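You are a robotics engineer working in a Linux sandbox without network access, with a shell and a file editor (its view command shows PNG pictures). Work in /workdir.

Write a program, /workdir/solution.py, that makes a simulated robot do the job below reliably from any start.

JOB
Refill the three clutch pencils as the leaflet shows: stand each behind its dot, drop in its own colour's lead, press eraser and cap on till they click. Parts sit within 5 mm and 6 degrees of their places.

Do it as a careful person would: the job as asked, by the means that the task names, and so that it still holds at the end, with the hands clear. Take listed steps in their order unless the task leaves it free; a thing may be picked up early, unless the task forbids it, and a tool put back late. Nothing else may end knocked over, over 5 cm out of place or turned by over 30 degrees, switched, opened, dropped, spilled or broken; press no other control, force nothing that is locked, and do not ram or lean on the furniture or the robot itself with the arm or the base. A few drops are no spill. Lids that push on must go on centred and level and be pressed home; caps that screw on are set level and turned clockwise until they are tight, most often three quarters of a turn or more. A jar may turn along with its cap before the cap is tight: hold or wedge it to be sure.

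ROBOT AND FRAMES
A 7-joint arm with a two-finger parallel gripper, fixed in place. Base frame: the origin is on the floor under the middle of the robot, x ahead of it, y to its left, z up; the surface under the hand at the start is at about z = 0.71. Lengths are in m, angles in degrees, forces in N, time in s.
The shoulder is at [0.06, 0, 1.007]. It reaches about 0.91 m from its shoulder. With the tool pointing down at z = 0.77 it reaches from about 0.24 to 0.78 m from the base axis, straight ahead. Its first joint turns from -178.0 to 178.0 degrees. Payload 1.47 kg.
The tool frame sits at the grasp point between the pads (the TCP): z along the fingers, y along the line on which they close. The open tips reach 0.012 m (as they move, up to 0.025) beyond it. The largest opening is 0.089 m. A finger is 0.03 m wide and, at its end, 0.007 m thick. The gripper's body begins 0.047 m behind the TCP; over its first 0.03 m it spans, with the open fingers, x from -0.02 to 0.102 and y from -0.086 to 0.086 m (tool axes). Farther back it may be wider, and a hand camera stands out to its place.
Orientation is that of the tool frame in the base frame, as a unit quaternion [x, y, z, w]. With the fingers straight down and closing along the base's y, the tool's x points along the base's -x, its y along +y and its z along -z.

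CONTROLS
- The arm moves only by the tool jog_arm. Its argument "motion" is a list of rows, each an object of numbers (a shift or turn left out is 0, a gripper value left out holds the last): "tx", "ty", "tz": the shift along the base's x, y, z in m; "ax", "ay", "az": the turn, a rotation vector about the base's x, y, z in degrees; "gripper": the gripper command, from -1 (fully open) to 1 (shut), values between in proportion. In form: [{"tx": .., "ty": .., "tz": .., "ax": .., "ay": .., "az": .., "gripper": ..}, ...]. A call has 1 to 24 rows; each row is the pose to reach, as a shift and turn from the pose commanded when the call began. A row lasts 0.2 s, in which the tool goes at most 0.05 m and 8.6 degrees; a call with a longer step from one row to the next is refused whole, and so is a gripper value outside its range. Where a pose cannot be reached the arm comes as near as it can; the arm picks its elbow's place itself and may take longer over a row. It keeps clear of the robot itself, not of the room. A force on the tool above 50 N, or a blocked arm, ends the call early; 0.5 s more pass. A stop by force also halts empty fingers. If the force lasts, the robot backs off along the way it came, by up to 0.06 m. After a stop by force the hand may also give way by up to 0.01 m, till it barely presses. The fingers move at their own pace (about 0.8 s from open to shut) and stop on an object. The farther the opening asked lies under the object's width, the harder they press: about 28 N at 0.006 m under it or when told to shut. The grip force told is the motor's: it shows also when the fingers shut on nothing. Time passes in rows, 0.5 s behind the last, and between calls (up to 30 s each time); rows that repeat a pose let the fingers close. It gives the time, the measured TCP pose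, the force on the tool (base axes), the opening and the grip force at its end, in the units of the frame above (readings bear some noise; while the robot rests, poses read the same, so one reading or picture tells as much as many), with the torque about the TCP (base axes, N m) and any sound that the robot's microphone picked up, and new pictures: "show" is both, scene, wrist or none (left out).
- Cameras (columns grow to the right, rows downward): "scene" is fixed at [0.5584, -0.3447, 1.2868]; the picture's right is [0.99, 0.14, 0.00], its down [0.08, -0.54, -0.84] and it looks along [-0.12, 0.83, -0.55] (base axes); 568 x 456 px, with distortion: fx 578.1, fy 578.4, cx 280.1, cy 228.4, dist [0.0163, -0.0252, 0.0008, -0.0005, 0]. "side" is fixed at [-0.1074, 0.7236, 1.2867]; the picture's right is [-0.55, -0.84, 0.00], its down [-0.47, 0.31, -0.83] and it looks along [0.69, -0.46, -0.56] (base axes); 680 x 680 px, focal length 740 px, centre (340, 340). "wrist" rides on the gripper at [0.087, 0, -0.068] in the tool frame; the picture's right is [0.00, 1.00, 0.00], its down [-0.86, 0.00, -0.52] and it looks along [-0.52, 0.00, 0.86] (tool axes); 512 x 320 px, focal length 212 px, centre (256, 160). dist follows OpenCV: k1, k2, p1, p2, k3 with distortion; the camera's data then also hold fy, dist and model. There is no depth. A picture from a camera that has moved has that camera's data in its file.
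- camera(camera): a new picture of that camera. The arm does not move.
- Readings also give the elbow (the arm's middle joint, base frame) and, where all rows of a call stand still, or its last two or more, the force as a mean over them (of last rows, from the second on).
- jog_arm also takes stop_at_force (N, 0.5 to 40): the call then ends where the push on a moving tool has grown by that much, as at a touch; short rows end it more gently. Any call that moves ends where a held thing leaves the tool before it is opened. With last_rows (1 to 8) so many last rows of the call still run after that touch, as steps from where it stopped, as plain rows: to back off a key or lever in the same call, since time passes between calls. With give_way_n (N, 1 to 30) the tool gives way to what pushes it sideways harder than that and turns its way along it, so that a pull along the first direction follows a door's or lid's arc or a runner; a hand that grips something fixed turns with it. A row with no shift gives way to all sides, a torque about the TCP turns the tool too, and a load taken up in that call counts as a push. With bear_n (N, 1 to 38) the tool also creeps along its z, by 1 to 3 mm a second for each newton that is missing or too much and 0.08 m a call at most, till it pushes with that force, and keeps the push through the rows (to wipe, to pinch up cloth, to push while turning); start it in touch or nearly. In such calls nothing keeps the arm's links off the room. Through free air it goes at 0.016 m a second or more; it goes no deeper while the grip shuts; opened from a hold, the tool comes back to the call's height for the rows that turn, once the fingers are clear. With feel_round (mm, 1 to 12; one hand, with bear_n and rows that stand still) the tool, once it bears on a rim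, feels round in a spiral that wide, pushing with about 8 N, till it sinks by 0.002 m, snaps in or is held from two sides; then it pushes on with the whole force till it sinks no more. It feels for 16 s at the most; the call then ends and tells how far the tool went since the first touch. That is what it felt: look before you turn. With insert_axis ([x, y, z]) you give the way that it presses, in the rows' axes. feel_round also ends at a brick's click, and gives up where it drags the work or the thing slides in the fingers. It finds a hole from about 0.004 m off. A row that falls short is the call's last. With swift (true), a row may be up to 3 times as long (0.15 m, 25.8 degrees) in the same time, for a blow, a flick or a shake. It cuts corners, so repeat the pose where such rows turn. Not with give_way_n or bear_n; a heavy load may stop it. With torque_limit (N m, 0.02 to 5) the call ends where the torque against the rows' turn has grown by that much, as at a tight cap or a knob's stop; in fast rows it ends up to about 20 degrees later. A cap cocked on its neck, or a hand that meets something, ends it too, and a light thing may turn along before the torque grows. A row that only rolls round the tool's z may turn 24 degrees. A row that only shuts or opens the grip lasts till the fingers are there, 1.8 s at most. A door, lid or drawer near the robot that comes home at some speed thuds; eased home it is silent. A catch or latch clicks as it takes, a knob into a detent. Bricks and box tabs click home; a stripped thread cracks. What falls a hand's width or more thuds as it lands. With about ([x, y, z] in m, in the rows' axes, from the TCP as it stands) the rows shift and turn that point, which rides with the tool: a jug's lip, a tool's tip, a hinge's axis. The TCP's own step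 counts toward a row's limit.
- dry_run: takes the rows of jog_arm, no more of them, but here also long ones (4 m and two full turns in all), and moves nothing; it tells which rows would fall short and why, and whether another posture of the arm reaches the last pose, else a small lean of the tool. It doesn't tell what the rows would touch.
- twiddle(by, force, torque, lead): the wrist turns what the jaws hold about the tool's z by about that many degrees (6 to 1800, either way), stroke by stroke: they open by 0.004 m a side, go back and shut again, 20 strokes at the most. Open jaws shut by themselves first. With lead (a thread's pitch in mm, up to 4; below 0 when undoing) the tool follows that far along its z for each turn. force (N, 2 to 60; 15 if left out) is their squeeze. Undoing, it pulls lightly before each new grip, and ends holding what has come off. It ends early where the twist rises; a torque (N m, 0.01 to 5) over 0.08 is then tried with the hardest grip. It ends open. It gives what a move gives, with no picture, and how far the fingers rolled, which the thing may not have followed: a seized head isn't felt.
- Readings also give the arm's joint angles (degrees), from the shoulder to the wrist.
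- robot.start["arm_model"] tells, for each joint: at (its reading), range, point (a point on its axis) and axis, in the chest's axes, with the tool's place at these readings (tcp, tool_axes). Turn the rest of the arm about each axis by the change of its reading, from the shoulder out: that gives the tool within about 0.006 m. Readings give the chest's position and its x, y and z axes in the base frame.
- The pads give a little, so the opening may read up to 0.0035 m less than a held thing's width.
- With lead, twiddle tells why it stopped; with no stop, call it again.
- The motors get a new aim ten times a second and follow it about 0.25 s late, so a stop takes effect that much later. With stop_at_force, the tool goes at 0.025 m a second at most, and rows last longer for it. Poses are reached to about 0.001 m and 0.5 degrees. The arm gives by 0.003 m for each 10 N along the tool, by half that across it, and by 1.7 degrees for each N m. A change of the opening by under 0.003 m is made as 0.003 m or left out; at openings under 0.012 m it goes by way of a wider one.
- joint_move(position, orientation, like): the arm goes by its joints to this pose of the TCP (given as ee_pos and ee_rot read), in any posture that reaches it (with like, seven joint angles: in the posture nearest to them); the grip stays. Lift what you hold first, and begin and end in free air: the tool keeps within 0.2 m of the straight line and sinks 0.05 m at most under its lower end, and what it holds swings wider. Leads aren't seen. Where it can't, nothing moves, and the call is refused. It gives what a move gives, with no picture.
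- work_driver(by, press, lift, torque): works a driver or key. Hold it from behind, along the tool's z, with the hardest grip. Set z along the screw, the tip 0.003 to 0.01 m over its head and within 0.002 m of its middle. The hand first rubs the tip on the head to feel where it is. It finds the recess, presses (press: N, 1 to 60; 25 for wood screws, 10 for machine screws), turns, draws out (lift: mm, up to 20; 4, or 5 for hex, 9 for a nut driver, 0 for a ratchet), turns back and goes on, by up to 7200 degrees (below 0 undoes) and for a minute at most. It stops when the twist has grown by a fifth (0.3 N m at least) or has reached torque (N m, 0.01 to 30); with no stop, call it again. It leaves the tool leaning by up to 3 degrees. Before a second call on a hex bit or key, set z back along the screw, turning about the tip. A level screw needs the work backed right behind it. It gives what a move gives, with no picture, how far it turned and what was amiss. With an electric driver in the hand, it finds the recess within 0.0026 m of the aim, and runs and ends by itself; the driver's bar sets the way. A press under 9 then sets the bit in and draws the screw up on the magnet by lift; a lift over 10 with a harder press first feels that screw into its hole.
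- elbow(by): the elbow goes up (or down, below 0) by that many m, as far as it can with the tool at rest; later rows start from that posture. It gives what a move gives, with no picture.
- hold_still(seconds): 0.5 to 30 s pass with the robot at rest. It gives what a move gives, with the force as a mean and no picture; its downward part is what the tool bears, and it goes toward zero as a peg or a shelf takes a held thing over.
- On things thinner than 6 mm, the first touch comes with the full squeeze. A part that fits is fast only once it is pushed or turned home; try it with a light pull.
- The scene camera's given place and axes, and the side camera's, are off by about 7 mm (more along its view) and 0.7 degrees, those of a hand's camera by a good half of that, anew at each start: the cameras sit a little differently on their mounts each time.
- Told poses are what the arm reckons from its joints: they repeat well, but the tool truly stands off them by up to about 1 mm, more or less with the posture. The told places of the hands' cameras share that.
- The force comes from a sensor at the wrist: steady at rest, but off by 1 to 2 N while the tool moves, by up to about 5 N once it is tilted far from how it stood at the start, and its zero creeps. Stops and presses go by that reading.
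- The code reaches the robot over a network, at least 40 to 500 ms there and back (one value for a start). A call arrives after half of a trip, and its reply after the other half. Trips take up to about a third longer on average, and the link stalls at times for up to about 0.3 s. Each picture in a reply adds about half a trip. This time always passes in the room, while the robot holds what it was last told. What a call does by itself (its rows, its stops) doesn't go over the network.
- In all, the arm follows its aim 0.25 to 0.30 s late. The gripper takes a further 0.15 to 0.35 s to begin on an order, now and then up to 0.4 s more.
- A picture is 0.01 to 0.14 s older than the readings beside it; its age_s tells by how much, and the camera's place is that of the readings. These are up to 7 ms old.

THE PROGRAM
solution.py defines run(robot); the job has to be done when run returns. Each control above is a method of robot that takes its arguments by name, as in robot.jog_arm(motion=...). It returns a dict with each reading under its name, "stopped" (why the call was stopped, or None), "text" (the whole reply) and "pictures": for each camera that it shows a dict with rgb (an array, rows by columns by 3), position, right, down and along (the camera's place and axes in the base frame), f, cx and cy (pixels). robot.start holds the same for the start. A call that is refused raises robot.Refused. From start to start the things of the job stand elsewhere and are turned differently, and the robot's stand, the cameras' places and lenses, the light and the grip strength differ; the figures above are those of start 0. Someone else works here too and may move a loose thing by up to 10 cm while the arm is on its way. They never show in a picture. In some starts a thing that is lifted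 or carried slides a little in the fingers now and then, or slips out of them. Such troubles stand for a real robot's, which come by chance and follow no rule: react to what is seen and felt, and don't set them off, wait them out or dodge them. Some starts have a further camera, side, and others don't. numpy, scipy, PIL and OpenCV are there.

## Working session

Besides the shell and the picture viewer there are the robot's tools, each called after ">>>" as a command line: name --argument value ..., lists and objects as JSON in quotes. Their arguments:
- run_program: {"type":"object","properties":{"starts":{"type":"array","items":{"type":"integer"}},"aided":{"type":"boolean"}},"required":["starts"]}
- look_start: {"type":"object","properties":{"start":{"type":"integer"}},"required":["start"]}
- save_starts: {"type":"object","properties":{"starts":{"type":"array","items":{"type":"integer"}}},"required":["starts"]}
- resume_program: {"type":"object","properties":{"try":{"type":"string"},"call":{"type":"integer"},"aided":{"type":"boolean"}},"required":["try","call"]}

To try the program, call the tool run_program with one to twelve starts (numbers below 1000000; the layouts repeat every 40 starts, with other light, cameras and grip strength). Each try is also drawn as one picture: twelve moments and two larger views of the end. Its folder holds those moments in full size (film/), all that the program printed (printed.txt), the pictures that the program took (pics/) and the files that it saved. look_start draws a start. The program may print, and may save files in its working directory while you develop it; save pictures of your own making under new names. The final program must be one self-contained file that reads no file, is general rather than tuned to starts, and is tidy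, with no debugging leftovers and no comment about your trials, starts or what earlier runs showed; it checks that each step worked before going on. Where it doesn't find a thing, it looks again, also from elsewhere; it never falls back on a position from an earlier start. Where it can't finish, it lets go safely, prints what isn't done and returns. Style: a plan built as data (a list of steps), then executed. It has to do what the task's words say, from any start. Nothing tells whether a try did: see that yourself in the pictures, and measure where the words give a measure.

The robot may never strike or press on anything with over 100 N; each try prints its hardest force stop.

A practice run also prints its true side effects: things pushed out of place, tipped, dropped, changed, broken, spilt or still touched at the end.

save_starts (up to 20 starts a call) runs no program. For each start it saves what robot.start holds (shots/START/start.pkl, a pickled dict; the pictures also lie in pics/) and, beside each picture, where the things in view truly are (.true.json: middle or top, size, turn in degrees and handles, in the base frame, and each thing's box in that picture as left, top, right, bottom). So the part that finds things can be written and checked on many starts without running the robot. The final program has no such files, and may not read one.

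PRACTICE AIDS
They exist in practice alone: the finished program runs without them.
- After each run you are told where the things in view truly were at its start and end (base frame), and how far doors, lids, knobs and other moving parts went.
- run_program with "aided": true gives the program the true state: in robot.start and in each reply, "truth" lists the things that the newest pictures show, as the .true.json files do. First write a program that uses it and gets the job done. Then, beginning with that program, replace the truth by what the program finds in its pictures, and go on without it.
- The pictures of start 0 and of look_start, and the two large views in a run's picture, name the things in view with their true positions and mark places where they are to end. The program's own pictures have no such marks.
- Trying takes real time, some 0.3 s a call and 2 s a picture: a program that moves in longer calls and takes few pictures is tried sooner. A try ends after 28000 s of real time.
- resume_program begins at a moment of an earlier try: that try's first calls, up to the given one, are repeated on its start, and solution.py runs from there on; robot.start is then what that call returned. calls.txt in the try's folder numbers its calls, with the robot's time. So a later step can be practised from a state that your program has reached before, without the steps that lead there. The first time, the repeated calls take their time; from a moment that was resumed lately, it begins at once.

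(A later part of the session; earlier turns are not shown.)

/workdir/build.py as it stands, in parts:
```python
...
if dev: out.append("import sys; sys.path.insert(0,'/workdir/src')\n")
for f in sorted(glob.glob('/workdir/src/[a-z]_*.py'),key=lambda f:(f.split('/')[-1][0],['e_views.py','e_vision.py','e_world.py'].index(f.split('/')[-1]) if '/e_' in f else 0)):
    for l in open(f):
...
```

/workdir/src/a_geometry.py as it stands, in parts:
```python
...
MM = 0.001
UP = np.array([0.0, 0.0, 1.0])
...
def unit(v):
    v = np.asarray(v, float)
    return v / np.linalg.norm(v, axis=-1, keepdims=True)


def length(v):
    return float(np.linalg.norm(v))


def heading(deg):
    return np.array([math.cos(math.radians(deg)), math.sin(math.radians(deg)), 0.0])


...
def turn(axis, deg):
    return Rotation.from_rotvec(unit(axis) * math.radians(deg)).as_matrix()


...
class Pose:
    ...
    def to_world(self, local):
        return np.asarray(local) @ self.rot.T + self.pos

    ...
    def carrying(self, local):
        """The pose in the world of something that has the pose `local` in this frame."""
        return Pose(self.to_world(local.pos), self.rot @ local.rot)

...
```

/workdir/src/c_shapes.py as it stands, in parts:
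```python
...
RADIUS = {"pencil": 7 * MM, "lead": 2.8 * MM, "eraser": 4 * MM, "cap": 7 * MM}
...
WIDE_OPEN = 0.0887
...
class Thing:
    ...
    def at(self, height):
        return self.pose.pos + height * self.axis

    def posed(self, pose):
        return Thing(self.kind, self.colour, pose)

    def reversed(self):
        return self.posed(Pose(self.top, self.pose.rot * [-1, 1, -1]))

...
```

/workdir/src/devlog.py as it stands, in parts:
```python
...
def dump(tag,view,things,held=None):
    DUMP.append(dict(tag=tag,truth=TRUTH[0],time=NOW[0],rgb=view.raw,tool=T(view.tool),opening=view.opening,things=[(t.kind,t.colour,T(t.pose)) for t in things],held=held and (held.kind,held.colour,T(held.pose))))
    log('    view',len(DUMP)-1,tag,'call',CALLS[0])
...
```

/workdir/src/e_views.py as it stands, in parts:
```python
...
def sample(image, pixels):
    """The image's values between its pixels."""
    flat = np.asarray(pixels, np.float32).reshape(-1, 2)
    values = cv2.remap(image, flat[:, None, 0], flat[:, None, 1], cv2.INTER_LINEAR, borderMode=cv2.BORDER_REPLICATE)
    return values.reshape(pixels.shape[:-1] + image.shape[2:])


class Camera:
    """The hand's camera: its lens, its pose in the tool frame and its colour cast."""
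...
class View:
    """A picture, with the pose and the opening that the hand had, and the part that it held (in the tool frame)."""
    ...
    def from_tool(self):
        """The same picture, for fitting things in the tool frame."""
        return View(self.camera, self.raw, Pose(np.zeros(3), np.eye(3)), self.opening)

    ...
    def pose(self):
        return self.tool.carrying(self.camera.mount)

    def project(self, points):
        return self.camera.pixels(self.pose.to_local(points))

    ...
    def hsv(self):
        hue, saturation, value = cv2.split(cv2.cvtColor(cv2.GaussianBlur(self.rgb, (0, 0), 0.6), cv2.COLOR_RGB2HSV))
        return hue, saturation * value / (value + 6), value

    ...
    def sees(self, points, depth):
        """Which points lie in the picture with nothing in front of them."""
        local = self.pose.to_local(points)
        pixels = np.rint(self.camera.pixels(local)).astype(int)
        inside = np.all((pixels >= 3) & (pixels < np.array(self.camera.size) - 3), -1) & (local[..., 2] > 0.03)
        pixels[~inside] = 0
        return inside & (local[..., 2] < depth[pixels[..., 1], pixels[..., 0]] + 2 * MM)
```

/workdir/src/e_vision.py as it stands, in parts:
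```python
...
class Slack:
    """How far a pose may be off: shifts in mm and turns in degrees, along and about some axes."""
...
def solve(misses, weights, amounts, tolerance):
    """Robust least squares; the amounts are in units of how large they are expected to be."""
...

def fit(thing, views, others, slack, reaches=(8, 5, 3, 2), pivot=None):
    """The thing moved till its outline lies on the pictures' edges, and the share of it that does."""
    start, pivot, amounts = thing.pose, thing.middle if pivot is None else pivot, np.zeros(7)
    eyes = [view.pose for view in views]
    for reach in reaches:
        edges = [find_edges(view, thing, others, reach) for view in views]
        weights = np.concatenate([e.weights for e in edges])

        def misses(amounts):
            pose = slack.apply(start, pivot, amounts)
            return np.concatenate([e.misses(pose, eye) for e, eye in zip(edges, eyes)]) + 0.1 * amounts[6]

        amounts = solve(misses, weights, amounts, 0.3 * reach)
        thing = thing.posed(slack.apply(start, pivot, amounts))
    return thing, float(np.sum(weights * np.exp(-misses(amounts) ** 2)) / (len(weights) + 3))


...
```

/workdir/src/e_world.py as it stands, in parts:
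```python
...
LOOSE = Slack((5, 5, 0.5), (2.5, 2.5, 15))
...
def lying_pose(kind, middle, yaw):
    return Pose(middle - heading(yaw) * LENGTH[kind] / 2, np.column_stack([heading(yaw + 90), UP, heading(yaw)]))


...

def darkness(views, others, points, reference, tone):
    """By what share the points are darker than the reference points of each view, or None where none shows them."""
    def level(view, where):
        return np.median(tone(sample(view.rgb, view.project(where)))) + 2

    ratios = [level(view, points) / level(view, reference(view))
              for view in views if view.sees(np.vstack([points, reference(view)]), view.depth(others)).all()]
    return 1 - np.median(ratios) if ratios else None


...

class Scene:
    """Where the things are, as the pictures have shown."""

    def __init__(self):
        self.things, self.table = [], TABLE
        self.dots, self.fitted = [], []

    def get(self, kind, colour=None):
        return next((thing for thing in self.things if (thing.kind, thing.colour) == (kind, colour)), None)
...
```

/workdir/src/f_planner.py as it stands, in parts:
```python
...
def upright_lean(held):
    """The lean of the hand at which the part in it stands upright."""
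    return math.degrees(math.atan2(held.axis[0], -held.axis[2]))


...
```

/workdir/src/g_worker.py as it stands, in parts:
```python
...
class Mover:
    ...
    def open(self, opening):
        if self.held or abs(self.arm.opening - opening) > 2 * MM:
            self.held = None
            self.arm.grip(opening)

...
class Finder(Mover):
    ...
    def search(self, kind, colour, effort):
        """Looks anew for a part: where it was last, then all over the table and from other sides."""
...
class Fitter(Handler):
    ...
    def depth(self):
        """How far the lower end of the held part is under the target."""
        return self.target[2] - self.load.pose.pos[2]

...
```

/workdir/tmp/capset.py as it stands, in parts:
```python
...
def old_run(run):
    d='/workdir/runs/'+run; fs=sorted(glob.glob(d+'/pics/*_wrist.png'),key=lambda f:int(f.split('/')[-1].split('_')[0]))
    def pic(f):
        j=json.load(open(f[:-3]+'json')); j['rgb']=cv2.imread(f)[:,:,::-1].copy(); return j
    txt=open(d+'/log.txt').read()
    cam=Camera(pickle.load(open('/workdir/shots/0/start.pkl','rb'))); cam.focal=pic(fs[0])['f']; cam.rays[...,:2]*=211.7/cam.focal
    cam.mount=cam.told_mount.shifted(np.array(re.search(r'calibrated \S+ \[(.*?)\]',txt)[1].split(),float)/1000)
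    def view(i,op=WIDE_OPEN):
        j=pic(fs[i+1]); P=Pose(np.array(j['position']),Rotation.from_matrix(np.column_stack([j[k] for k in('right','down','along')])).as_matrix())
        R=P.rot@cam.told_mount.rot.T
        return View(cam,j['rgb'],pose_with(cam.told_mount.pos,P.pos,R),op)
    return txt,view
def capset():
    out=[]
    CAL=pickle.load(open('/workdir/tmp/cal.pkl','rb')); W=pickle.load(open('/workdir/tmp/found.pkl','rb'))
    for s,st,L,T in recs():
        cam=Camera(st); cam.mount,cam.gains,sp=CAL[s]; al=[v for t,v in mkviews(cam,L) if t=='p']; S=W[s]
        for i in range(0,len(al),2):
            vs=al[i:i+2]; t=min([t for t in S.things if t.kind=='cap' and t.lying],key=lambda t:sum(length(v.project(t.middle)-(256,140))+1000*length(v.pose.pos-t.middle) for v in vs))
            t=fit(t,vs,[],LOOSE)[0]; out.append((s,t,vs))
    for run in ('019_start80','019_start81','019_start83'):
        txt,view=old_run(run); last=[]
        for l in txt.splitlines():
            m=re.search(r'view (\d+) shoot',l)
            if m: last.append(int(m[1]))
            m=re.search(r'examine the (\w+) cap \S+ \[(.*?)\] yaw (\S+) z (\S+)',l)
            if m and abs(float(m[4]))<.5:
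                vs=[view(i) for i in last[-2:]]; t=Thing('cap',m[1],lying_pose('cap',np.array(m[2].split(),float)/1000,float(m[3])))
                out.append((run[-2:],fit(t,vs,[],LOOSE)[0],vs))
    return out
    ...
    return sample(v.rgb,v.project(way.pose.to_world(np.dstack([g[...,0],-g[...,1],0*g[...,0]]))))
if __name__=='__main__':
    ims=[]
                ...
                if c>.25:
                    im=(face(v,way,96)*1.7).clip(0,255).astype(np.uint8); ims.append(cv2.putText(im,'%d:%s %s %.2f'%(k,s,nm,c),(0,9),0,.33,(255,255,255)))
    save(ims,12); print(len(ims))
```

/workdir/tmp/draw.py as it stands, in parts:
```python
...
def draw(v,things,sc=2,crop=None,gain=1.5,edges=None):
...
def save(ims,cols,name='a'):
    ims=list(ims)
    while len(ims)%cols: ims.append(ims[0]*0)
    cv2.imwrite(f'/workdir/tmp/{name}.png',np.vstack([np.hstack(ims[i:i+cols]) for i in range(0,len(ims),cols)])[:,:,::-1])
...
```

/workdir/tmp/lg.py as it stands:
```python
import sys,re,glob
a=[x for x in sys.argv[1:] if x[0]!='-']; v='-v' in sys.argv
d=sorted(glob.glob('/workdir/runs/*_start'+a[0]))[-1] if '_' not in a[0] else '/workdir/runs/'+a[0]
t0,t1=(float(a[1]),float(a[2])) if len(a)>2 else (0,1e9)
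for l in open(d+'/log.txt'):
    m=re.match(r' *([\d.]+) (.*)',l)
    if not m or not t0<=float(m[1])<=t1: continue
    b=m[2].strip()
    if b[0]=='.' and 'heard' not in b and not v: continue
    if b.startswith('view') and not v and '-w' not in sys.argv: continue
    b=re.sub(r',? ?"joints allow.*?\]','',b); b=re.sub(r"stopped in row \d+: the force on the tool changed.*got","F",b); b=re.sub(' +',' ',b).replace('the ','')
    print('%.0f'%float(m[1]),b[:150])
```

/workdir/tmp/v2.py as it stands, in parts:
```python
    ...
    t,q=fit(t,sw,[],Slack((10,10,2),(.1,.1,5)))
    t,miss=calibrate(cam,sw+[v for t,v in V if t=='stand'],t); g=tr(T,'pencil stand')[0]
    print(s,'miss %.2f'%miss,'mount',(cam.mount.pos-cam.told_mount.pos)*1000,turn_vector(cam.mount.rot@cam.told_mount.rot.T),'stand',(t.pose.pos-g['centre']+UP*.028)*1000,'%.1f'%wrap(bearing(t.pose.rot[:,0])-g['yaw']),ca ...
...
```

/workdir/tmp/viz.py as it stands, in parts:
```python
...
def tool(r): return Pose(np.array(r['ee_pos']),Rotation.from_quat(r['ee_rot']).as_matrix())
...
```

```bash
cd /workdir && cat > tmp/dl.py <<'E'
import sys,glob,pickle; sys.path.insert(0,'/workdir/tmp'); sys.path.insert(0,'/workdir/src')
from draw import *
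from h_plan import *
np.set_printoptions(suppress=True,precision=1,linewidth=200)
def load(s):
    d=sorted(glob.glob('/workdir/runs/*_start%s'%s))[-1] if '_' not in str(s) else '/workdir/runs/'+s
    st,m,g,D=pickle.load(open(d+'/dump.pkl','rb')); cam=Camera(st); cam.mount=Pose(*m); cam.gains=g
    mk=lambda t:t and Thing(t[0],t[1],Pose(*t[2]))
    for r in D:
        r['held']=mk(r['held']); r['things']=[mk(t) for t in r['things']]
        r['view']=View(cam,r['rgb'],Pose(*r['tool']),r['opening'],r['held'])
    return st,cam,D
NAME={'pencil':'clutch pencil','lead':'colour lead','eraser':'eraser plug','cap':'push cap'}
def truth(r,t):
    C=[x for x in r['truth'] or [] if x['name']==NAME[t.kind]]
    return min(C,key=lambda x:length(x['centre']-t.middle)) if C else None
E
python3 - <<'E'
import sys; sys.path.insert(0,'/workdir/tmp')
from dl import *
st,cam,D=load(82)
ims=[]
for i,r in enumerate(D):
    if r['tag']=='last_look' and 1100<r['time']<1140: ims.append(draw(r['view'],[t for t in r['things'] if t.kind=='cap'],1.2)); print(i, [t.middle*1000 for t in r['things'] if t.kind=='cap'])
    if r['tag']=='last_look' and 1420<r['time']<1450: ims.append(draw(r['view'],[t for t in r['things'] if t.kind=='cap'],1.2))
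    if r['tag']=='aim' and (1455<r['time']<1460 or 1703<r['time']<1709): ims.append(draw(r['view'],r['view'].load,1.2)); print(i,r['time'],r['view'].load[0].middle*1000,truth(r,r['view'].load[0]))
save(ims[:4],2)
E
python3 tmp/lg.py 82 1396 1440 | cut -c1-150; python3 tmp/lg.py 82 1640 1690 | cut -c1-150
```

```text
87 [array([682.1, 197.8, 728.2]), array([596.3, 260.8, 735.1]), array([494.2, 499.9, 717.2])]
115 1457.4 [488.8 459.5 884.2] {'name': 'push cap', 'centre': [0.488, 0.46, 0.884], 'size': [0.014, 0.014, 0.028], 'yaw': 135.0, 'tilt': 179, 'foot_top_z': [0.87, 0.898]}
131 1706.2 [484.1 462.3 883. ] {'name': 'push cap', 'centre': [0.484, 0.463, 0.884], 'size': [0.014, 0.014, 0.028], 'yaw': 150.0, 'tilt': 9, 'foot_top_z': [0.869, 0.899]}
1420 examine pink cap 0.90 [682. 197.4 728.2] yaw -133 z 0.01 rw 0.15
1420 grasp pink cap fitting lean -52 28.00 [ 32. 23. -20. 108. 59. 30. -78.]
1437 last look 0.82 0.90 [-0.1 0.1 -0.1] 0.09
1641 stand moved [-0. -0.1 0.1]
1663 examine pink cap 0.87 [522.4 325. 716.8] yaw 95 z -0.06 rw 0.21
1663 grasp pink cap fitting lean -68 28.00 [ 48. 35. -5. 77. -17. 85. 132.]
1681 last look 0.88 0.93 [ 0. 0.5 -0.1] -0.33
1688 ! 769 {'stopped in row 6': "force on tool changed by as much as was asked; commanded pose now lies on row's line, as far along as tool got"} STOP
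1688 touch True -0.27 [ 0.3 0.7 -0.6]
1690 gripped pink cap 13.70 [ 0.3 0.8 -0.4]
```

View /workdir/tmp/a.png

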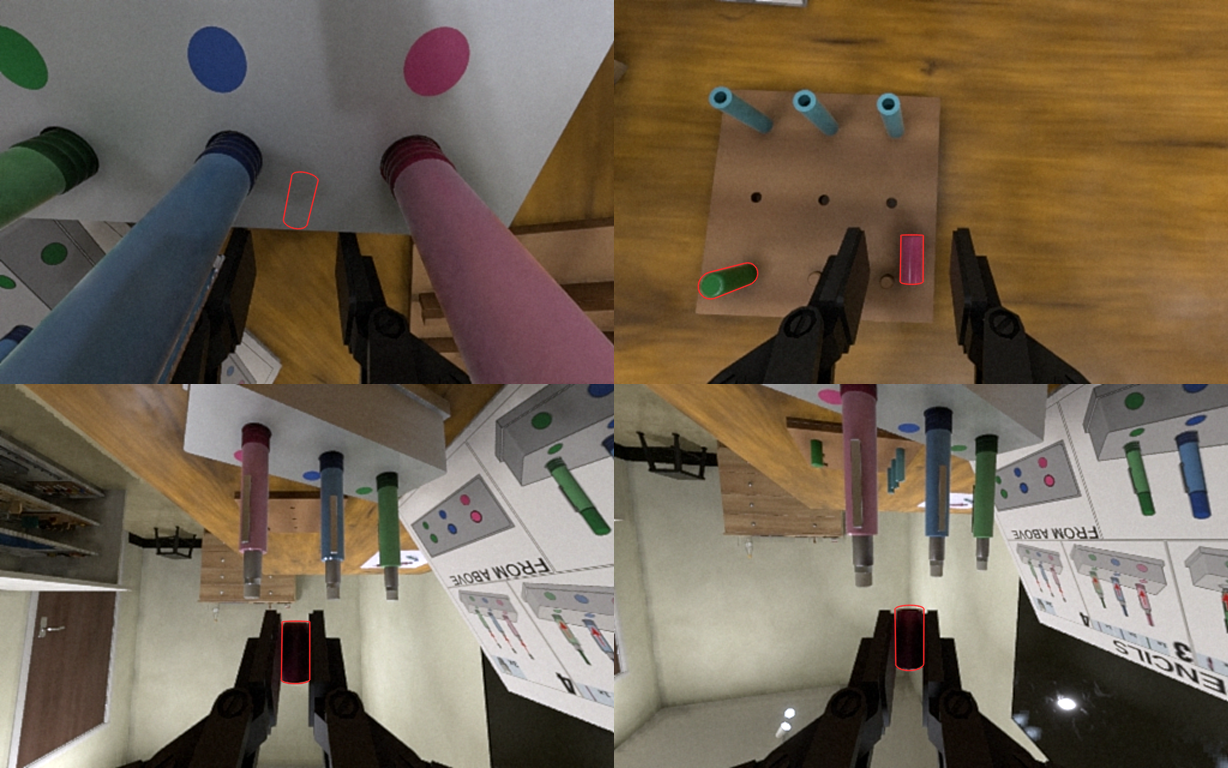

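```bash
cd /workdir && cat > tmp/cap3.py <<'E'
from dl import *
from capset import face
import re
def caps(starts):
    for s in starts:
        st,cam,D=load(s); d=sorted(glob.glob('/workdir/runs/*_start%s'%s))[-1]; last=[]
        for l in open(d+'/log.txt'):
            m=re.search(r'view (\d+) shoot',l)
            if m: last.append(int(m[1]))
            m=re.search(r'examine the (\w+) cap \S+ \[(.*?)\] yaw (\S+) z (\S+) rw (\S+)',l)
            if m and abs(float(m[4]))<.5:
                vs=[D[i]['view'] for i in last[-2:]]; t=Thing('cap',m[1],lying_pose('cap',np.array(m[2].split(),float)/1000,float(m[3])))
                yield s,fit(t,vs,[],LOOSE)[0],vs,m[5]
if __name__=='__main__':
  ims=[]
  for k,(s,t,vs,rw) in enumerate(caps(map(int,sys.argv[1:]))):
    for way,nm in((t,'M'),(t.reversed(),'T')):
        for v in vs:
            c=unit(way.middle-v.pose.pos)@way.axis
            if c>.25:
                ch=1 if t.colour=='pink' else 0
                out=unit(np.cross(way.axis,np.cross(v.pose.pos-way.middle,way.axis)))
                body=np.median(sample(v.rgb,v.project(np.array([way.at(h)+turn(way.axis,a)@out*.007 for h in np.linspace(.006,.022,5) for a in(-35,-15,15,35)]))),0)
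                inn=np.median(sample(v.rgb,v.project(way.pose.to_world([heading(a)*r*MM for a in range(0,360,20) for r in(2,3.5)]))),0)
                print(k,s,t.colour,nm,rw,'%.2f'%c,inn,body)
                im=draw(v,[],4,(t.middle,100),1.7); ims.append(cv2.putText(im,'%d:%s %s %.2f'%(k,s,nm,c),(0,12),0,.45,(255,255,255)))
  save(ims[:18],6)
E
cd tmp; python3 cap3.py 82 84 86
```

```text
0 82 blue T 0.40 0.69 [14.  15.6 27.1] [19.  27.1 48. ]
1 82 blue T 0.40 0.68 [12.4 14.6 25.2] [18.1 25.3 45. ]
2 82 blue T 0.40 0.71 [11.3 12.2 20.9] [16.1 23.7 42.4]
3 82 blue T 0.40 0.68 [ 9.7 11.1 19.6] [15.4 22.6 41.2]
4 82 blue T 0.40 0.69 [ 9.4  9.8 18.1] [15.7 22.2 39.1]
5 82 pink M 0.15 0.64 [45.4 12.6 18.2] [112.   48.7  74. ]
5 82 pink T 0.15 0.65 [46.8 12.4 27.6] [105.6  42.4  66.4]
6 82 pink M 0.21 0.68 [42.3  9.6 25.1] [93.8 35.7 58.5]
6 82 pink T 0.21 0.37 [56.2 23.  18.2] [116.5  44.9  73.6]
7 84 green M 0.80 0.64 [1.4 4.1 1. ] [38.9 74.2 42.5]
7 84 green T 0.80 0.64 [22.5 54.2 19.6] [26.7 66.3 31. ]
8 84 green M 0.00 0.64 [83.3 62.3 33.6] [93.6 68.4 30.7]
8 84 green T 0.00 0.64 [87.3 63.4 24.5] [83.6 60.  22.9]
9 84 green M 0.75 0.64 [ 2.8 18.6  4.5] [30.5 67.9 33.4]
9 84 green T 0.75 0.65 [19.5 32.7  7.2] [32.9 70.1 35.1]
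10 86 blue M 0.59 0.68 [ 3.4 14.4 38.3] [33.4 52.  97.8]
10 86 blue T 0.59 0.60 [16.9 15.8 25.5] [32.7 49.9 93.9]
11 86 blue M 0.80 0.64 [0.8 1.5 5. ] [29.5 40.8 71.2]
11 86 blue T 0.80 0.64 [14.3 21.1 44.8] [21.9 36.  65.8]
```

View /workdir/tmp/a.png

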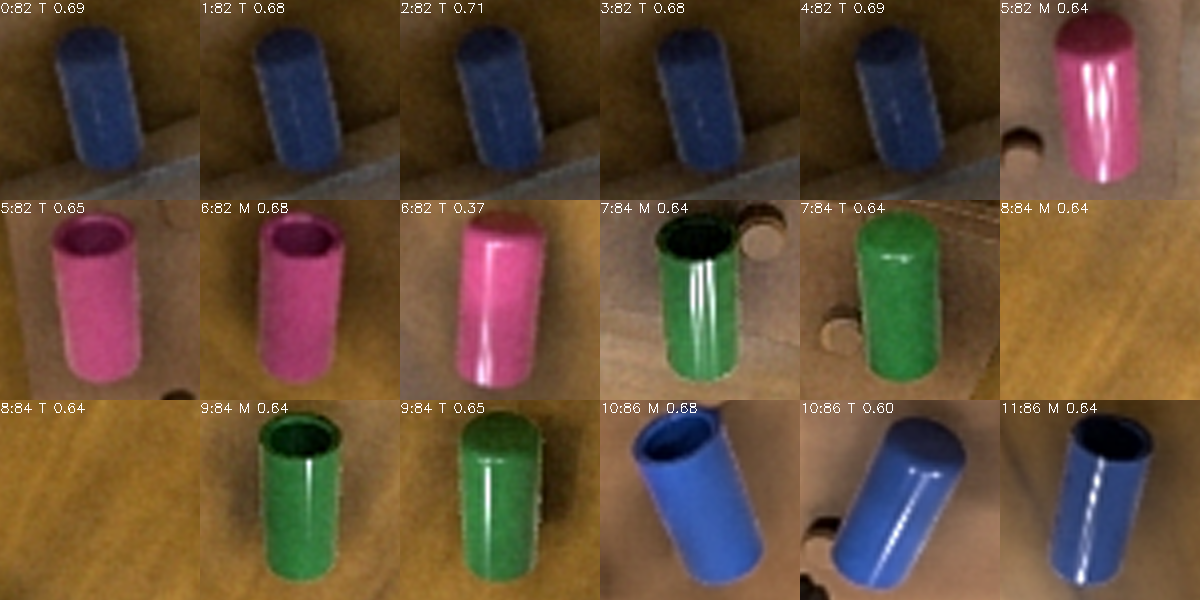

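```bash
cd /workdir/tmp && cat > cap4.py <<'E'
from cap3 import *
from capset import capset
import os
if not os.path.exists('capS.pkl'):
    S=[]
    mouthM={1,2,3,5,12,13,14,15,19,23,24,25}
    for k,(s,t,vs) in enumerate(capset()): S.append((s,t if k in mouthM else t.reversed(),vs))
    for k,(s,t,vs,rw) in enumerate(caps([82,84,86])):
        if k not in(1,2,3,8): S.append((s,t.reversed() if k==5 else t,vs))
    pickle.dump([(s,(t.kind,t.colour,t.pose),[(v.camera.mount,v.camera.focal,v.camera.gains,v.raw,v.tool) for v in vs]) for s,t,vs in S],open('capS.pkl','wb'))
def capS():
    st=pickle.load(open('/workdir/shots/0/start.pkl','rb'))
    for s,t,vs in pickle.load(open('capS.pkl','rb')):
        cam=Camera(st); cam.mount,f,cam.gains=vs[0][:3]; cam.rays[...,:2]*=cam.focal/f; cam.focal=f
        yield s,Thing(*t),[View(cam,v[3],v[4],WIDE_OPEN) for v in vs]
if __name__=='__main__':
  rows=[]
  for k,(s,t,vs) in enumerate(capS()):
    for way,nm in((t,1),(t.reversed(),0)):
        for v in vs:
            c=unit(way.middle-v.pose.pos)@way.axis
            if c>.4:
                ch=1 if t.colour=='pink' else 0
                out=unit(np.cross(way.axis,np.cross(v.pose.pos-way.middle,way.axis)))
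                S=lambda P:sample(v.rgb,v.project(np.array(P)))
                body=np.median(S([way.at(h)+turn(way.axis,a)@out*.007 for h in np.linspace(.006,.022,5) for a in(-35,-15,15,35)]),0)
                inn=np.median(S(way.pose.to_world([heading(a)*r*MM for a in range(0,360,20) for r in(2,3.5)])),0)
                P=S([[way.at(0)+turn(way.axis,a)@out*r*MM for r in np.arange(2,11.1,.5)] for a in range(80,281,10)])
                tab=unit(np.median(P[:,-3:].reshape(-1,3),0)); w=unit(body-(body@tab)*tab); sg=P@w
                prof=np.median(sg,0); 
                ridge=(prof[2:5].min()+2)/(prof[5:11].max()+2)
                rr=np.median((sg[:,1:6].min(1)+2)/(sg[:,5:10].max(1)+2))
                rows.append((nm,k,s,t.colour,'off %.2f'%((inn[ch]+2)/(body[ch]+2)),'ridge %.2f %.2f'%(ridge,rr),prof[::2].round().astype(int)))
  for r in sorted(rows,key=lambda r:r[:2]): print(*r)
E
python3 cap4.py
```

```text
0 1 43 green off 0.97 ridge 1.10 1.00 [18 15 12  9  6  2  1  0  0  0]
0 2 40 blue off 0.59 ridge 1.03 1.00 [29 28 26 23 17 10  3  1  1  0]
0 3 40 green off 0.62 ridge 1.07 1.00 [11 10  9  8  6  2  2  1  1  1]
0 5 44 green off 0.84 ridge 1.05 1.00 [24 23 22 19 10  3 -2 -2 -1 -2]
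0 12 80 blue off 0.68 ridge 1.12 1.00 [29 28 25 18 11  4  0 -1 -1 -1]
0 13 80 pink off 0.81 ridge 1.11 1.00 [36 35 32 25 14  6  0  0  0  0]
0 14 80 green off 0.57 ridge 1.02 1.00 [7 7 7 6 3 2 1 1 0 0]
0 15 81 blue off 0.69 ridge 1.04 1.00 [34 33 32 28 19 11  2  0  0 -1]
0 16 81 blue off 0.60 ridge 1.01 0.86 [16 13  9  9  7  1  0  0  0  1]
0 17 81 blue off 0.57 ridge 1.07 1.00 [14 13 13 11  5  3 -1 -3 -3 -4]
0 18 81 blue off 0.61 ridge 1.07 1.00 [24 23 22 18  9  7  1  0  1  0]
0 19 81 blue off 0.67 ridge 1.04 1.00 [26 25 24 21 13 13  6 -1 -2 -1]
0 20 81 blue off 0.62 ridge 1.08 1.00 [36 35 33 25 19 16  5  2  0  2]
0 21 81 blue off 0.60 ridge 1.09 1.00 [33 32 31 23 18 13  2  0  0  1]
0 22 81 blue off 0.60 ridge 1.04 1.00 [22 21 20 16  7  5  0  0  0 -1]
0 23 83 green off 0.67 ridge 1.13 1.00 [20 20 19 14  9  5  2  1  0  0]
0 24 83 green off 0.68 ridge 1.15 1.00 [21 21 19 14  9  5  3  1  0  0]
0 25 83 green off 0.90 ridge 1.05 1.00 [25 26 24 21 14  7  1  0  0  0]
0 26 82 blue off 0.76 ridge 1.10 1.00 [21 21 21 17 14  8  3  0  0  0]
0 27 82 blue off 0.64 ridge 1.02 1.00 [15 14 13 12 11  5  2  1  0  0]
0 28 82 pink off 0.29 ridge 1.07 1.00 [14 13 12 10  6  2  1  0  0  0]
0 30 84 green off 0.86 ridge 1.05 1.00 [30 28 25 21 13  4  0  0  0  0]
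0 31 84 green off 0.62 ridge 1.15 1.00 [11 11 10  6  5  4  0  0  0  0]
0 32 86 blue off 0.54 ridge 1.15 1.00 [13  9  7  5  2  0  0  0  0  0]
0 33 86 blue off 0.68 ridge 1.07 1.00 [37 36 34 27 19  8  2  0  0  0]
1 1 43 green off 0.10 ridge 1.02 0.89 [5 5 5 4 3 2 1 0 1 1]
1 2 40 blue off 0.22 ridge 1.30 1.00 [16 12  9  6  3  1  0  0 -1  0]
1 3 40 green off 0.16 ridge 1.00 0.93 [16 19 20 15 10  3  1  0  0  0]
1 5 44 green off 0.06 ridge 0.53 0.42 [3 3 8 7 2 0 0 0 0 0]
1 12 80 blue off 0.08 ridge 0.72 0.82 [ 6  7  9  7  4  2  0  0 -1  1]
1 13 80 pink off 0.05 ridge 0.88 0.78 [4 6 7 5 2 2 1 1 0 0]
1 14 80 green off 0.22 ridge 1.08 1.00 [20 21 15  9  6  1  0  0  0  0]
1 15 81 blue off 0.09 ridge 0.62 0.46 [ 4  6  9 10  6  5  0  0 -1 -1]
1 16 81 blue off 0.21 ridge 0.82 0.71 [38 38 44 41 26 22  8  1  0  0]
1 17 81 blue off 0.18 ridge 0.74 0.76 [41 40 51 45 26 19  4  1  0  0]
1 18 81 blue off 0.13 ridge 0.78 0.59 [31 32 34 41 25 17  5  1  0  0]
1 19 81 blue off 0.13 ridge 0.59 0.49 [25 23 31 41 22 17  5  1  0  1]
1 22 81 blue off 0.09 ridge 0.57 0.49 [21 21 26 38 22 13  1  0  0  1]
1 23 83 green off 0.05 ridge 0.74 0.53 [2 3 3 3 4 3 2 2 2 2]
1 24 83 green off 0.06 ridge 0.90 0.73 [2 3 4 3 3 2 2 1 2 1]
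1 25 83 green off 0.09 ridge 1.04 0.61 [2 2 2 2 1 0 0 0 0 0]
1 28 82 pink off 0.32 ridge 1.00 0.98 [19 20 21 18 11  5  1  0 -1  0]
1 29 82 pink off 0.31 ridge 0.82 0.73 [23 24 25 29 20  9  2  0  0  1]
1 30 84 green off 0.08 ridge 0.78 0.49 [2 3 5 4 4 1 1 2 2 3]
1 31 84 green off 0.15 ridge 0.84 0.76 [13 15 20 14  6  4  1  0  0  0]
1 32 86 blue off 0.15 ridge 0.88 0.85 [40 42 47 46 31 15  4  0  0  0]
1 33 86 blue off 0.09 ridge 0.87 0.76 [ 5  5  6  6  5  4  0 -1 -1 -1]
```

```bash
cd /workdir/tmp && cat > cap5.py <<'E'
from cap4 import *
rows=[]
for k,(s,t,vs) in enumerate(capS()):
    for way,nm in((t,1),(t.reversed(),0)):
        for v in vs:
            c=unit(way.middle-v.pose.pos)@way.axis
            if c>.4:
                ch=1 if t.colour=='pink' else 0
                out=unit(np.cross(way.axis,np.cross(v.pose.pos-way.middle,way.axis)))
                S=lambda P:sample(v.rgb,v.project(np.array(P)))
                body=np.median(S([way.at(h)+turn(way.axis,a)@out*.007 for h in np.linspace(.006,.022,5) for a in(-35,-15,15,35)]),0)
                inn=np.median(S(way.pose.to_world([heading(a)*r*MM for a in range(0,360,20) for r in(2,3.5)])),0)
                P=S([[way.at(0)+turn(way.axis,a)@out*r*MM for r in (2.5,3.5,5,5.5,6)] for a in (75,90,105,255,270,285)]).sum(-1).mean(0)
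                o=(inn[ch]+2)/(body[ch]+2); q=(P[:2].mean()+6)/(P[2:]+6)
                rows.append((nm,k,s,t.colour,'off %.2f'%o,q.round(2).tolist(),'sc %.2f'%(o*q[1]**2)))
for nm in(0,1): print(nm,' | '.join('%d%s %s %s %s'%(r[1],r[3][0],r[4][4:],'%.2f'%r[5][1],r[6][3:]) for r in rows if r[0]==nm))
E
python3 cap5.py
```

```text
0 1g 0.97 0.84 0.69 | 2b 0.59 0.89 0.47 | 3g 0.62 0.74 0.33 | 5g 0.84 1.00 0.84 | 12b 0.68 0.90 0.55 | 13p 0.81 0.97 0.75 | 14g 0.57 0.94 0.50 | 15b 0.69 0.96 0.64 | 16b 0.60 0.77 0.36 | 17b 0.57 1.01 0.59 | 18b 0.61 1.03 0.65 | 19b 0.67 0.95 0.60 | 20b 0.62 0.94 0.55 | 21b 0.60 0.89 0.48 | 22b 0.60 1.02 0.63 | 23g 0.67 0.85 0.48 | 24g 0.68 0.92 0.57 | 25g 0.90 0.97 0.84 | 26b 0.76 0.86 0.56 | 27b 0.64 0.81 0.42 | 28p 0.29 0.88 0.22 | 30g 0.86 0.97 0.81 | 31g 0.62 0.89 0.49 | 32b 0.54 0.71 0.27 | 33b 0.68 0.95 0.62
1 1g 0.10 0.29 0.01 | 2b 0.22 0.48 0.05 | 3g 0.16 0.47 0.04 | 5g 0.06 0.29 0.00 | 12b 0.08 0.39 0.01 | 13p 0.05 0.49 0.01 | 14g 0.22 0.48 0.05 | 15b 0.09 0.41 0.01 | 16b 0.21 0.57 0.07 | 17b 0.18 0.68 0.08 | 18b 0.13 0.50 0.03 | 19b 0.13 0.46 0.03 | 22b 0.09 0.34 0.01 | 23g 0.05 0.16 0.00 | 24g 0.06 0.16 0.00 | 25g 0.09 0.36 0.01 | 28p 0.32 0.74 0.18 | 29p 0.31 0.62 0.12 | 30g 0.08 0.39 0.01 | 31g 0.15 0.43 0.03 | 32b 0.15 0.54 0.05 | 33b 0.09 0.40 0.01
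```

```bash
cd /workdir && python3 - <<'E'
s=open('src/e_world.py').read()
i,j=s.index('def darkness('),s.index('class Scene:')
s=s[:i]+'''def hollowness(view, cap):
    """Above 0 where the end at the cap's origin looks open: dark in the light that the paint absorbs, and rimmed."""
    out = unit(np.cross(cap.axis, np.cross(view.pose.pos - cap.middle, cap.axis)))

    def colour(heights, angles, radii):
        points = [cap.at(h * MM) + turn(cap.axis, a) @ out * r * MM for h, a, r in product(heights, angles, radii)]
        return np.median(sample(view.rgb, view.project(np.array(points))), 0) + 2

    sides, absorbed = (75, 90, 105, 255, 270, 285), 1 if cap.colour == "pink" else 0
    dark = colour([0], range(0, 360, 30), (2, 3.5)) / colour((7, 12, 16, 21), (-30, -10, 10, 30), [7])
    rimmed = colour([0], sides, (2.5, 3.5)).sum() / colour([0], sides, [5.5]).sum()
    return math.log(0.2 / (dark[absorbed] * rimmed ** 2))


def right_way(thing, views, others):
    """Above 0 where a pencil's dark grip or a cap's mouth is at the end that its pose says, else below 0."""
    verdict = 0.0
    for way, sign in ((thing, 1), (thing.reversed(), -1)):
        if thing.kind == "pencil":
            grip, barrel = (pencil.pose.to_world(np.outer((0.03, 0.04, 0.05), UP)) for pencil in (way, way.reversed()))
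            signs = [np.median(sample(view.hsv[2], view.project(barrel))) / (np.median(sample(view.hsv[2], view.project(grip))) + 1) - 1
                     for view in views if view.sees(np.vstack([grip, barrel]), view.depth(others)).all()]
        elif thing.kind == "cap":
            signs = [0.35 * hollowness(view, way) for view in views
                     if 0.4 < unit(way.middle - view.pose.pos) @ way.axis < 0.93
                     and view.sees(np.array([way.at(0), way.middle + UP * RADIUS["cap"]]), view.depth(others)).all()]
        else:
            signs = []
        verdict += sign * np.clip(np.median(signs), -0.5, 0.5) if signs else 0.0
    return verdict


'''+s[j:]
open('src/e_world.py','w').write(s)
E
cd tmp; python3 - <<'E'
from cap4 import *
print(' '.join('%d:%.2f'%(k,right_way(t,vs,[])) for k,(s,t,vs) in enumerate(capS())))
E
cat > hand1.py <<'E'
from dl import *
import re
def pairs(starts):
    for s in starts:
        st,cam,D=load(s); S=[t for t in D[-1]['things'] if t.kind=='stand'][0]
        T=[x for r in D for x in r['truth'] or [] if x['name']=='pencil stand'][0]; off=(S.pose.pos-T['centre'])*[1,1,0]
        A=[r for r in D if r['tag']=='aim']
        for a,b in zip(A[::2],A[1::2]): yield s,off,a,b
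def report(a,b,off,near):
    out=[]
    for r in(a,b):
        v=r['view']; w=near.posed(v.tool.carrying(near.pose)); T=truth(r,w)
        if T and length(T['centre']-w.middle)<.012:
            h=unit(np.cross(v.tool.rot[:,1],-UP)); e=w.middle-off-T['centre']; out.append([e@h*1000,e@np.cross(UP,h)*1000,e[2]*1000,T['tilt']])
    return np.mean(out,0) if out else np.full(4,np.nan)
if __name__=='__main__':
  for s,off,a,b in pairs(map(int,sys.argv[1:])):
    H=a['held']; held=Thing(H.kind,H.colour or 'any',H.pose); pads=held.at(((0,0,.02)-held.pose.pos)@held.axis)
    frame=np.column_stack([np.cross((0,1,0),held.axis),(0,1,0),held.axis])
    near,share=fit(held,[r['view'].from_tool() for r in(a,b)],[],Slack((.7,.4,2),(.4,2.5,0),frame),pivot=pads)
    lean=math.degrees(math.atan2(a['view'].tool.rot[2,0],-a['view'].tool.rot[2,2]))
    if H.kind!='lead': print(s,'%4.0f'%a['time'],H.kind,'L%.0f'%lean,'prior',report(a,b,off,held),'%.1f'%(upright_lean(held)-lean),'fit %.2f'%share,report(a,b,off,near)[:3],'%.1f'%(upright_lean(near)-lean))
E
python3 hand1.py 82 84 85 86 | sed 's/  */ /g' | sort -k3,3 -s
```

```text
0:0.00 1:0.91 2:0.64 3:0.67 4:0.00 5:1.00 6:0.00 7:0.00 8:0.00 9:0.00 10:0.00 11:0.00 12:0.87 13:0.97 14:0.78 15:0.91 16:0.60 17:0.59 18:0.88 19:0.92 20:0.36 21:0.32 22:0.90 23:0.85 24:0.90 25:1.00 26:0.35 27:0.26 28:0.05 29:0.12 30:0.99 31:0.81 32:0.55 33:0.89
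82 1457 cap L-52 prior [ -3. 0.6 -0.1 179. ] -0.0 fit 0.45 [-3.4 0.4 -0. ] 2.7
82 1517 cap L-49 prior [ -2.2 1.2 0.1 176. ] -0.0 fit 0.76 [-2.7 2.1 0.1] -1.6
82 1706 cap L-67 prior [-2.3 1.4 -1. 9. ] -0.2 fit 0.54 [-4.3 2. 1.1] -10.1
82 1808 cap L16 prior [ 0.8 -1.7 -1.4 1. ] 0.0 fit 0.80 [ 0.2 -1.6 -1.9] 3.4
84 850 cap L15 prior [ 2.1 -2.3 -0.8 0. ] -0.1 fit 0.66 [ 1. -2. -1.3] 4.0
84 925 cap L16 prior [ 2.2 -1.4 -0.8 1. ] -0.0 fit 0.72 [ 1.9 -1.6 -1.4] 3.5
84 1195 cap L-63 prior [2.4 1. 0.3 0. ] -0.2 fit 0.40 [ 1.4 1.1 -0.2] 6.9
85 1076 cap L15 prior [ 2.8 -1.1 -0.3 0.5] -0.3 fit 0.74 [ 1.8 -0.5 -1.6] 4.3
85 1148 cap L16 prior [ 1.4 -0.8 -1.1 1. ] 0.1 fit 0.86 [ 1. -0.4 -2.7] 1.8
85 1218 cap L16 prior [ 2.4 -0.4 -1. 1. ] -0.1 fit 0.82 [ 1.7 -0.1 -2. ] 2.3
86 980 cap L-54 prior [ 1.5 1.6 -0.5 1. ] 0.2 fit 0.79 [ 0.4 2.1 -0.7] -3.4
86 1062 cap L16 prior [-2.6 -0.7 -0.9 1. ] -0.1 fit 0.84 [-3. -0.8 -2.3] 2.3
86 1144 cap L16 prior [-1.8 -1. -0.9 1. ] 0.3 fit 0.76 [-2.5 -0.9 -2.8] 2.3
82 814 eraser L-60 prior [-2.3 0.9 0.2 2. ] 0.2 fit 0.53 [-2.7 0.5 -0.3] 1.1
82 889 eraser L59 prior [ 0.4 -1.6 0.2 3. ] -0.0 fit 0.38 [ 0.4 -1. 0.4] 1.5
82 1005 eraser L-54 prior [-1.1 1. 0.6 1. ] -0.0 fit 0.57 [-1.4 0.7 0.1] 3.1
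84 494 eraser L-0 prior [0.5 2.2 0.2 0.5] -0.1 fit 0.36 [ 0.4 2.2 -0.3] 0.5
84 640 eraser L-52 prior [0.4 1.9 0.3 3. ] -0.1 fit 0.52 [ 0.2 1.9 -0. ] 1.3
84 782 eraser L-52 prior [1.4 1.5 0.5 3.5] 0.1 fit 0.64 [ 1.1 1.4 -0.2] 1.6
85 634 eraser L0 prior [ 2.6 -0.8 1.1 1. ] -0.1 fit 0.34 [ 2.5 -1. -0.4] 1.7
85 827 eraser L-44 prior [-1.5 -1.2 0.3 3. ] -0.1 fit 0.60 [-1.8 -0.7 -0.3] 1.1
85 1008 eraser L-59 prior [-1.6 -0.5 -0.4 6. ] 0.3 fit 0.50 [-2. -0.7 -0.6] 2.1
86 554 eraser L-44 prior [0.3 2. 0. 3. ] 0.1 fit 0.59 [-0. 1.5 -0.1] 1.4
86 652 eraser L-53 prior [-0.1 2. 0.2 2. ] -0.0 fit 0.54 [-0.3 1.3 -0.1] 2.6
86 822 eraser L-52 prior [ 2. 1. -0.2 3. ] 0.1 fit 0.51 [ 1.7 1.3 -0.4] 0.3
82 258 pencil L-54 prior [-2.4 0.6 -0.5 0.5] 0.1 fit 0.56 [-2.4 0.7 -0.3] -0.1
82 327 pencil L-62 prior [-1.6 1. -0.3 1. ] -0.0 fit 0.55 [-1.6 1. 0.1] -1.7
82 392 pencil L-53 prior [ 2.2 0.4 -0.7 0. ] -0.3 fit 0.67 [2.2 0.6 0.1] -2.0
84 128 pencil L-54 prior [ 0.4 2.5 -0.8 0. ] -0.0 fit 0.65 [ 0.3 2.4 -0.1] -1.1
84 199 pencil L-55 prior [0.4 2.2 0.2 1. ] -0.2 fit 0.65 [0.5 2.3 0.6] -1.7
84 273 pencil L-54 prior [ 1.3 0.4 -0.8 0. ] -0.0 fit 0.61 [ 2.2 0.4 -0.5] -1.4
85 287 pencil L-45 prior [-3. -0.8 0.1 2. ] -0.1 fit 0.62 [-3.4 -0.5 0.4] -0.9
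85 348 pencil L-55 prior [ 1.4 1.5 -0.8 3. ] 0.2 fit 0.67 [1.2 1.9 0.1] -0.7
85 413 pencil L-53 prior [-2.8 -1.2 -0.5 1.5] 0.3 fit 0.60 [-2.4 -0.9 0.6] -1.8
86 140 pencil L-61 prior [1. 1.8 0.1 0. ] 0.1 fit 0.61 [ 0.7 1.8 -0.3] 0.7
86 220 pencil L-53 prior [ 0.2 1.8 -0.4 0. ] -0.0 fit 0.62 [0.2 1.7 1. ] -4.1
86 299 pencil L-54 prior [ 0.6 -1.7 -0.4 0. ] -0.1 fit 0.66 [ 0.8 -1.6 0.3] -2.4
```

```bash
cd /workdir && python3 - <<'E'
def sub(f,a,b):
    s=open('src/'+f).read(); assert s.count(a)==1,(f,a,s.count(a)); open('src/'+f,'w').write(s.replace(a,b))
sub('e_vision.py','''def fit(thing, views, others, slack, reaches=(8, 5, 3, 2), pivot=None):
    """The thing moved till its outline lies on the pictures' edges, and the share of it that does."""''','''def fit(thing, views, others, slack, reaches=(8, 5, 3, 2), pivot=None, trust=(1.0, 1.0)):
    """The thing moved till its outline lies on the pictures' edges, and the share of it that does.

    `trust` weighs the edges that face left or right, and those that face up or down, in the pictures.
    """''')
sub('e_vision.py','''        amounts = solve(misses, weights, amounts, 0.3 * reach)
''','''        amounts = solve(misses, weights * (np.vstack([e.normals for e in edges]) ** 2 @ trust), amounts, 0.3 * reach)
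''')
E
cd tmp; sed -i 's/off=(S.pose.pos-T\[.centre.\])\*\[1,1,0\]/off=np.zeros(3)/; s/pivot=pads)/pivot=pads,trust=(.003,.3))/' hand1.py;  python3 hand1.py 82 84 85 86 | sed 's/  */ /g' | sort -k3,3 -s
python3 - <<'E'
from dl import *
st,cam,D=load(84); r=D[6]; S=[t for t in D[-1]['things'] if t.kind=='stand']
save([draw(D[i]['view'],S,2,(S[0].at(.056),220)) for i in (5,6,7)],3)
E
```

```text
82 1457 cap L-52 prior [ -1.2 -0.1 -0.1 179. ] -0.0 fit 0.41 [-1.2 -0.1 -0.2] 0.3
82 1517 cap L-49 prior [ -1. -0.4 0.1 176. ] -0.0 fit 0.54 [-1.3 -0.4 0.1] -1.0
82 1706 cap L-67 prior [-0.7 0.2 -1. 9. ] -0.2 fit 0.41 [-0.8 0.2 0.8] -0.2
82 1808 cap L16 prior [-0. 0.2 -1.4 1. ] 0.0 fit 0.79 [-0.3 0.2 -1.6] 3.1
84 850 cap L15 prior [ 1.2 -0.5 -0.8 0. ] -0.1 fit 0.56 [ 0.6 -0.5 -0.7] 3.7
84 925 cap L16 prior [ 0.5 -0.3 -0.8 1. ] -0.0 fit 0.67 [ 0.2 -0.5 -1.3] 2.8
84 1195 cap L-63 prior [0.4 0.6 0.3 0. ] -0.2 fit 0.21 [ 0.1 0.6 -0. ] 0.7
85 1076 cap L15 prior [ 0.9 -0.9 -0.3 0.5] -0.3 fit 0.67 [ 0.4 -0.7 -0.8] 4.0
85 1148 cap L16 prior [-0.5 -0.6 -1.1 1. ] 0.1 fit 0.81 [-0.6 -0.5 -2.1] 2.0
85 1218 cap L16 prior [ 0.5 -0.2 -1. 1. ] -0.1 fit 0.78 [ 0.2 -0.1 -1.3] 2.4
86 980 cap L-54 prior [ 0.1 -0. -0.5 1. ] 0.2 fit 0.68 [-0.6 -0. -0.8] -2.5
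86 1062 cap L16 prior [-0.7 0.6 -0.9 1. ] -0.1 fit 0.82 [-0.9 0.5 -1.8] 2.3
86 1144 cap L16 prior [ 0. 0.3 -0.9 1. ] 0.3 fit 0.72 [-0.2 0.3 -1.9] 2.7
82 814 eraser L-60 prior [-0.5 0.2 0.2 2. ] 0.2 fit 0.44 [-0.6 0.1 -0.4] 0.4
82 889 eraser L59 prior [-0.4 0.2 0.2 3. ] -0.0 fit 0.43 [-0.7 0.3 -0.5] -0.2
82 1005 eraser L-54 prior [ 0.5 -0.2 0.6 1. ] -0.0 fit 0.48 [ 0.3 -0.2 -0.1] 0.6
84 494 eraser L-0 prior [-0.1 0.3 0.2 0.5] -0.1 fit 0.36 [-0.1 0.3 -0.2] 0.1
84 640 eraser L-52 prior [-0.2 -0. 0.3 3. ] -0.1 fit 0.49 [-0.3 0. -0. ] 0.4
84 782 eraser L-52 prior [-0.1 0.1 0.5 3.5] 0.1 fit 0.60 [-0.2 0.1 -0.3] 0.6
85 634 eraser L0 prior [ 0.6 -0.6 1.1 1. ] -0.1 fit 0.35 [ 0.7 -0.6 -0.2] 0.3
85 827 eraser L-44 prior [-0.3 0.3 0.3 3. ] -0.1 fit 0.60 [-0.4 0.4 -0.3] 0.3
85 1008 eraser L-59 prior [-0.1 0.7 -0.4 6. ] 0.3 fit 0.53 [-0.2 0.7 -0.7] 0.8
86 554 eraser L-44 prior [ 0.5 -0.3 0. 3. ] 0.1 fit 0.58 [ 0.3 -0.3 -0.2] 0.4
86 652 eraser L-53 prior [ 0. -0.3 0.2 2. ] -0.0 fit 0.57 [-0.1 -0.3 -0.2] 0.8
86 822 eraser L-52 prior [ 0.6 -0.7 -0.2 3. ] 0.1 fit 0.53 [ 0.5 -0.7 -0.4] 0.9
82 258 pencil L-54 prior [-0.6 -0.2 -0.5 0.5] 0.1 fit 0.55 [-0.7 -0.2 -0.1] -0.5
82 327 pencil L-62 prior [ 0. -0.2 -0.3 1. ] -0.0 fit 0.51 [-0.1 -0.1 0.1] -1.3
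82 392 pencil L-53 prior [ 0.3 0.1 -0.7 0. ] -0.3 fit 0.65 [0. 0.2 0. ] -1.7
84 128 pencil L-54 prior [-0.2 0.6 -0.8 0. ] -0.0 fit 0.63 [-0.3 0.5 0. ] -1.4
84 199 pencil L-55 prior [-0.2 0.3 0.2 1. ] -0.2 fit 0.64 [-0.2 0.3 0.6] -1.2
84 273 pencil L-54 prior [-0.7 0.5 -0.8 0. ] -0.0 fit 0.62 [-0.5 0.4 -0.6] -0.3
85 287 pencil L-45 prior [-1.5 0.4 0.1 2. ] -0.1 fit 0.57 [-1.7 0.5 0.1] -0.1
85 348 pencil L-55 prior [ 0.2 -0.1 -0.8 3. ] 0.2 fit 0.58 [-0. 0.1 0.1] -0.6
85 413 pencil L-53 prior [-1.2 0. -0.5 1.5] 0.3 fit 0.57 [-1.1 0.2 0.2] -0.4
86 140 pencil L-61 prior [ 0. -0.2 0.1 0. ] 0.1 fit 0.59 [-0. -0.2 0.3] -0.4
86 220 pencil L-53 prior [-0.2 -0.4 -0.4 0. ] -0.0 fit 0.57 [-0.6 -0.4 0. ] -1.0
86 299 pencil L-54 prior [-0.6 0.1 -0.4 0. ] -0.1 fit 0.59 [-0.8 0.1 -0.1] -1.1
```

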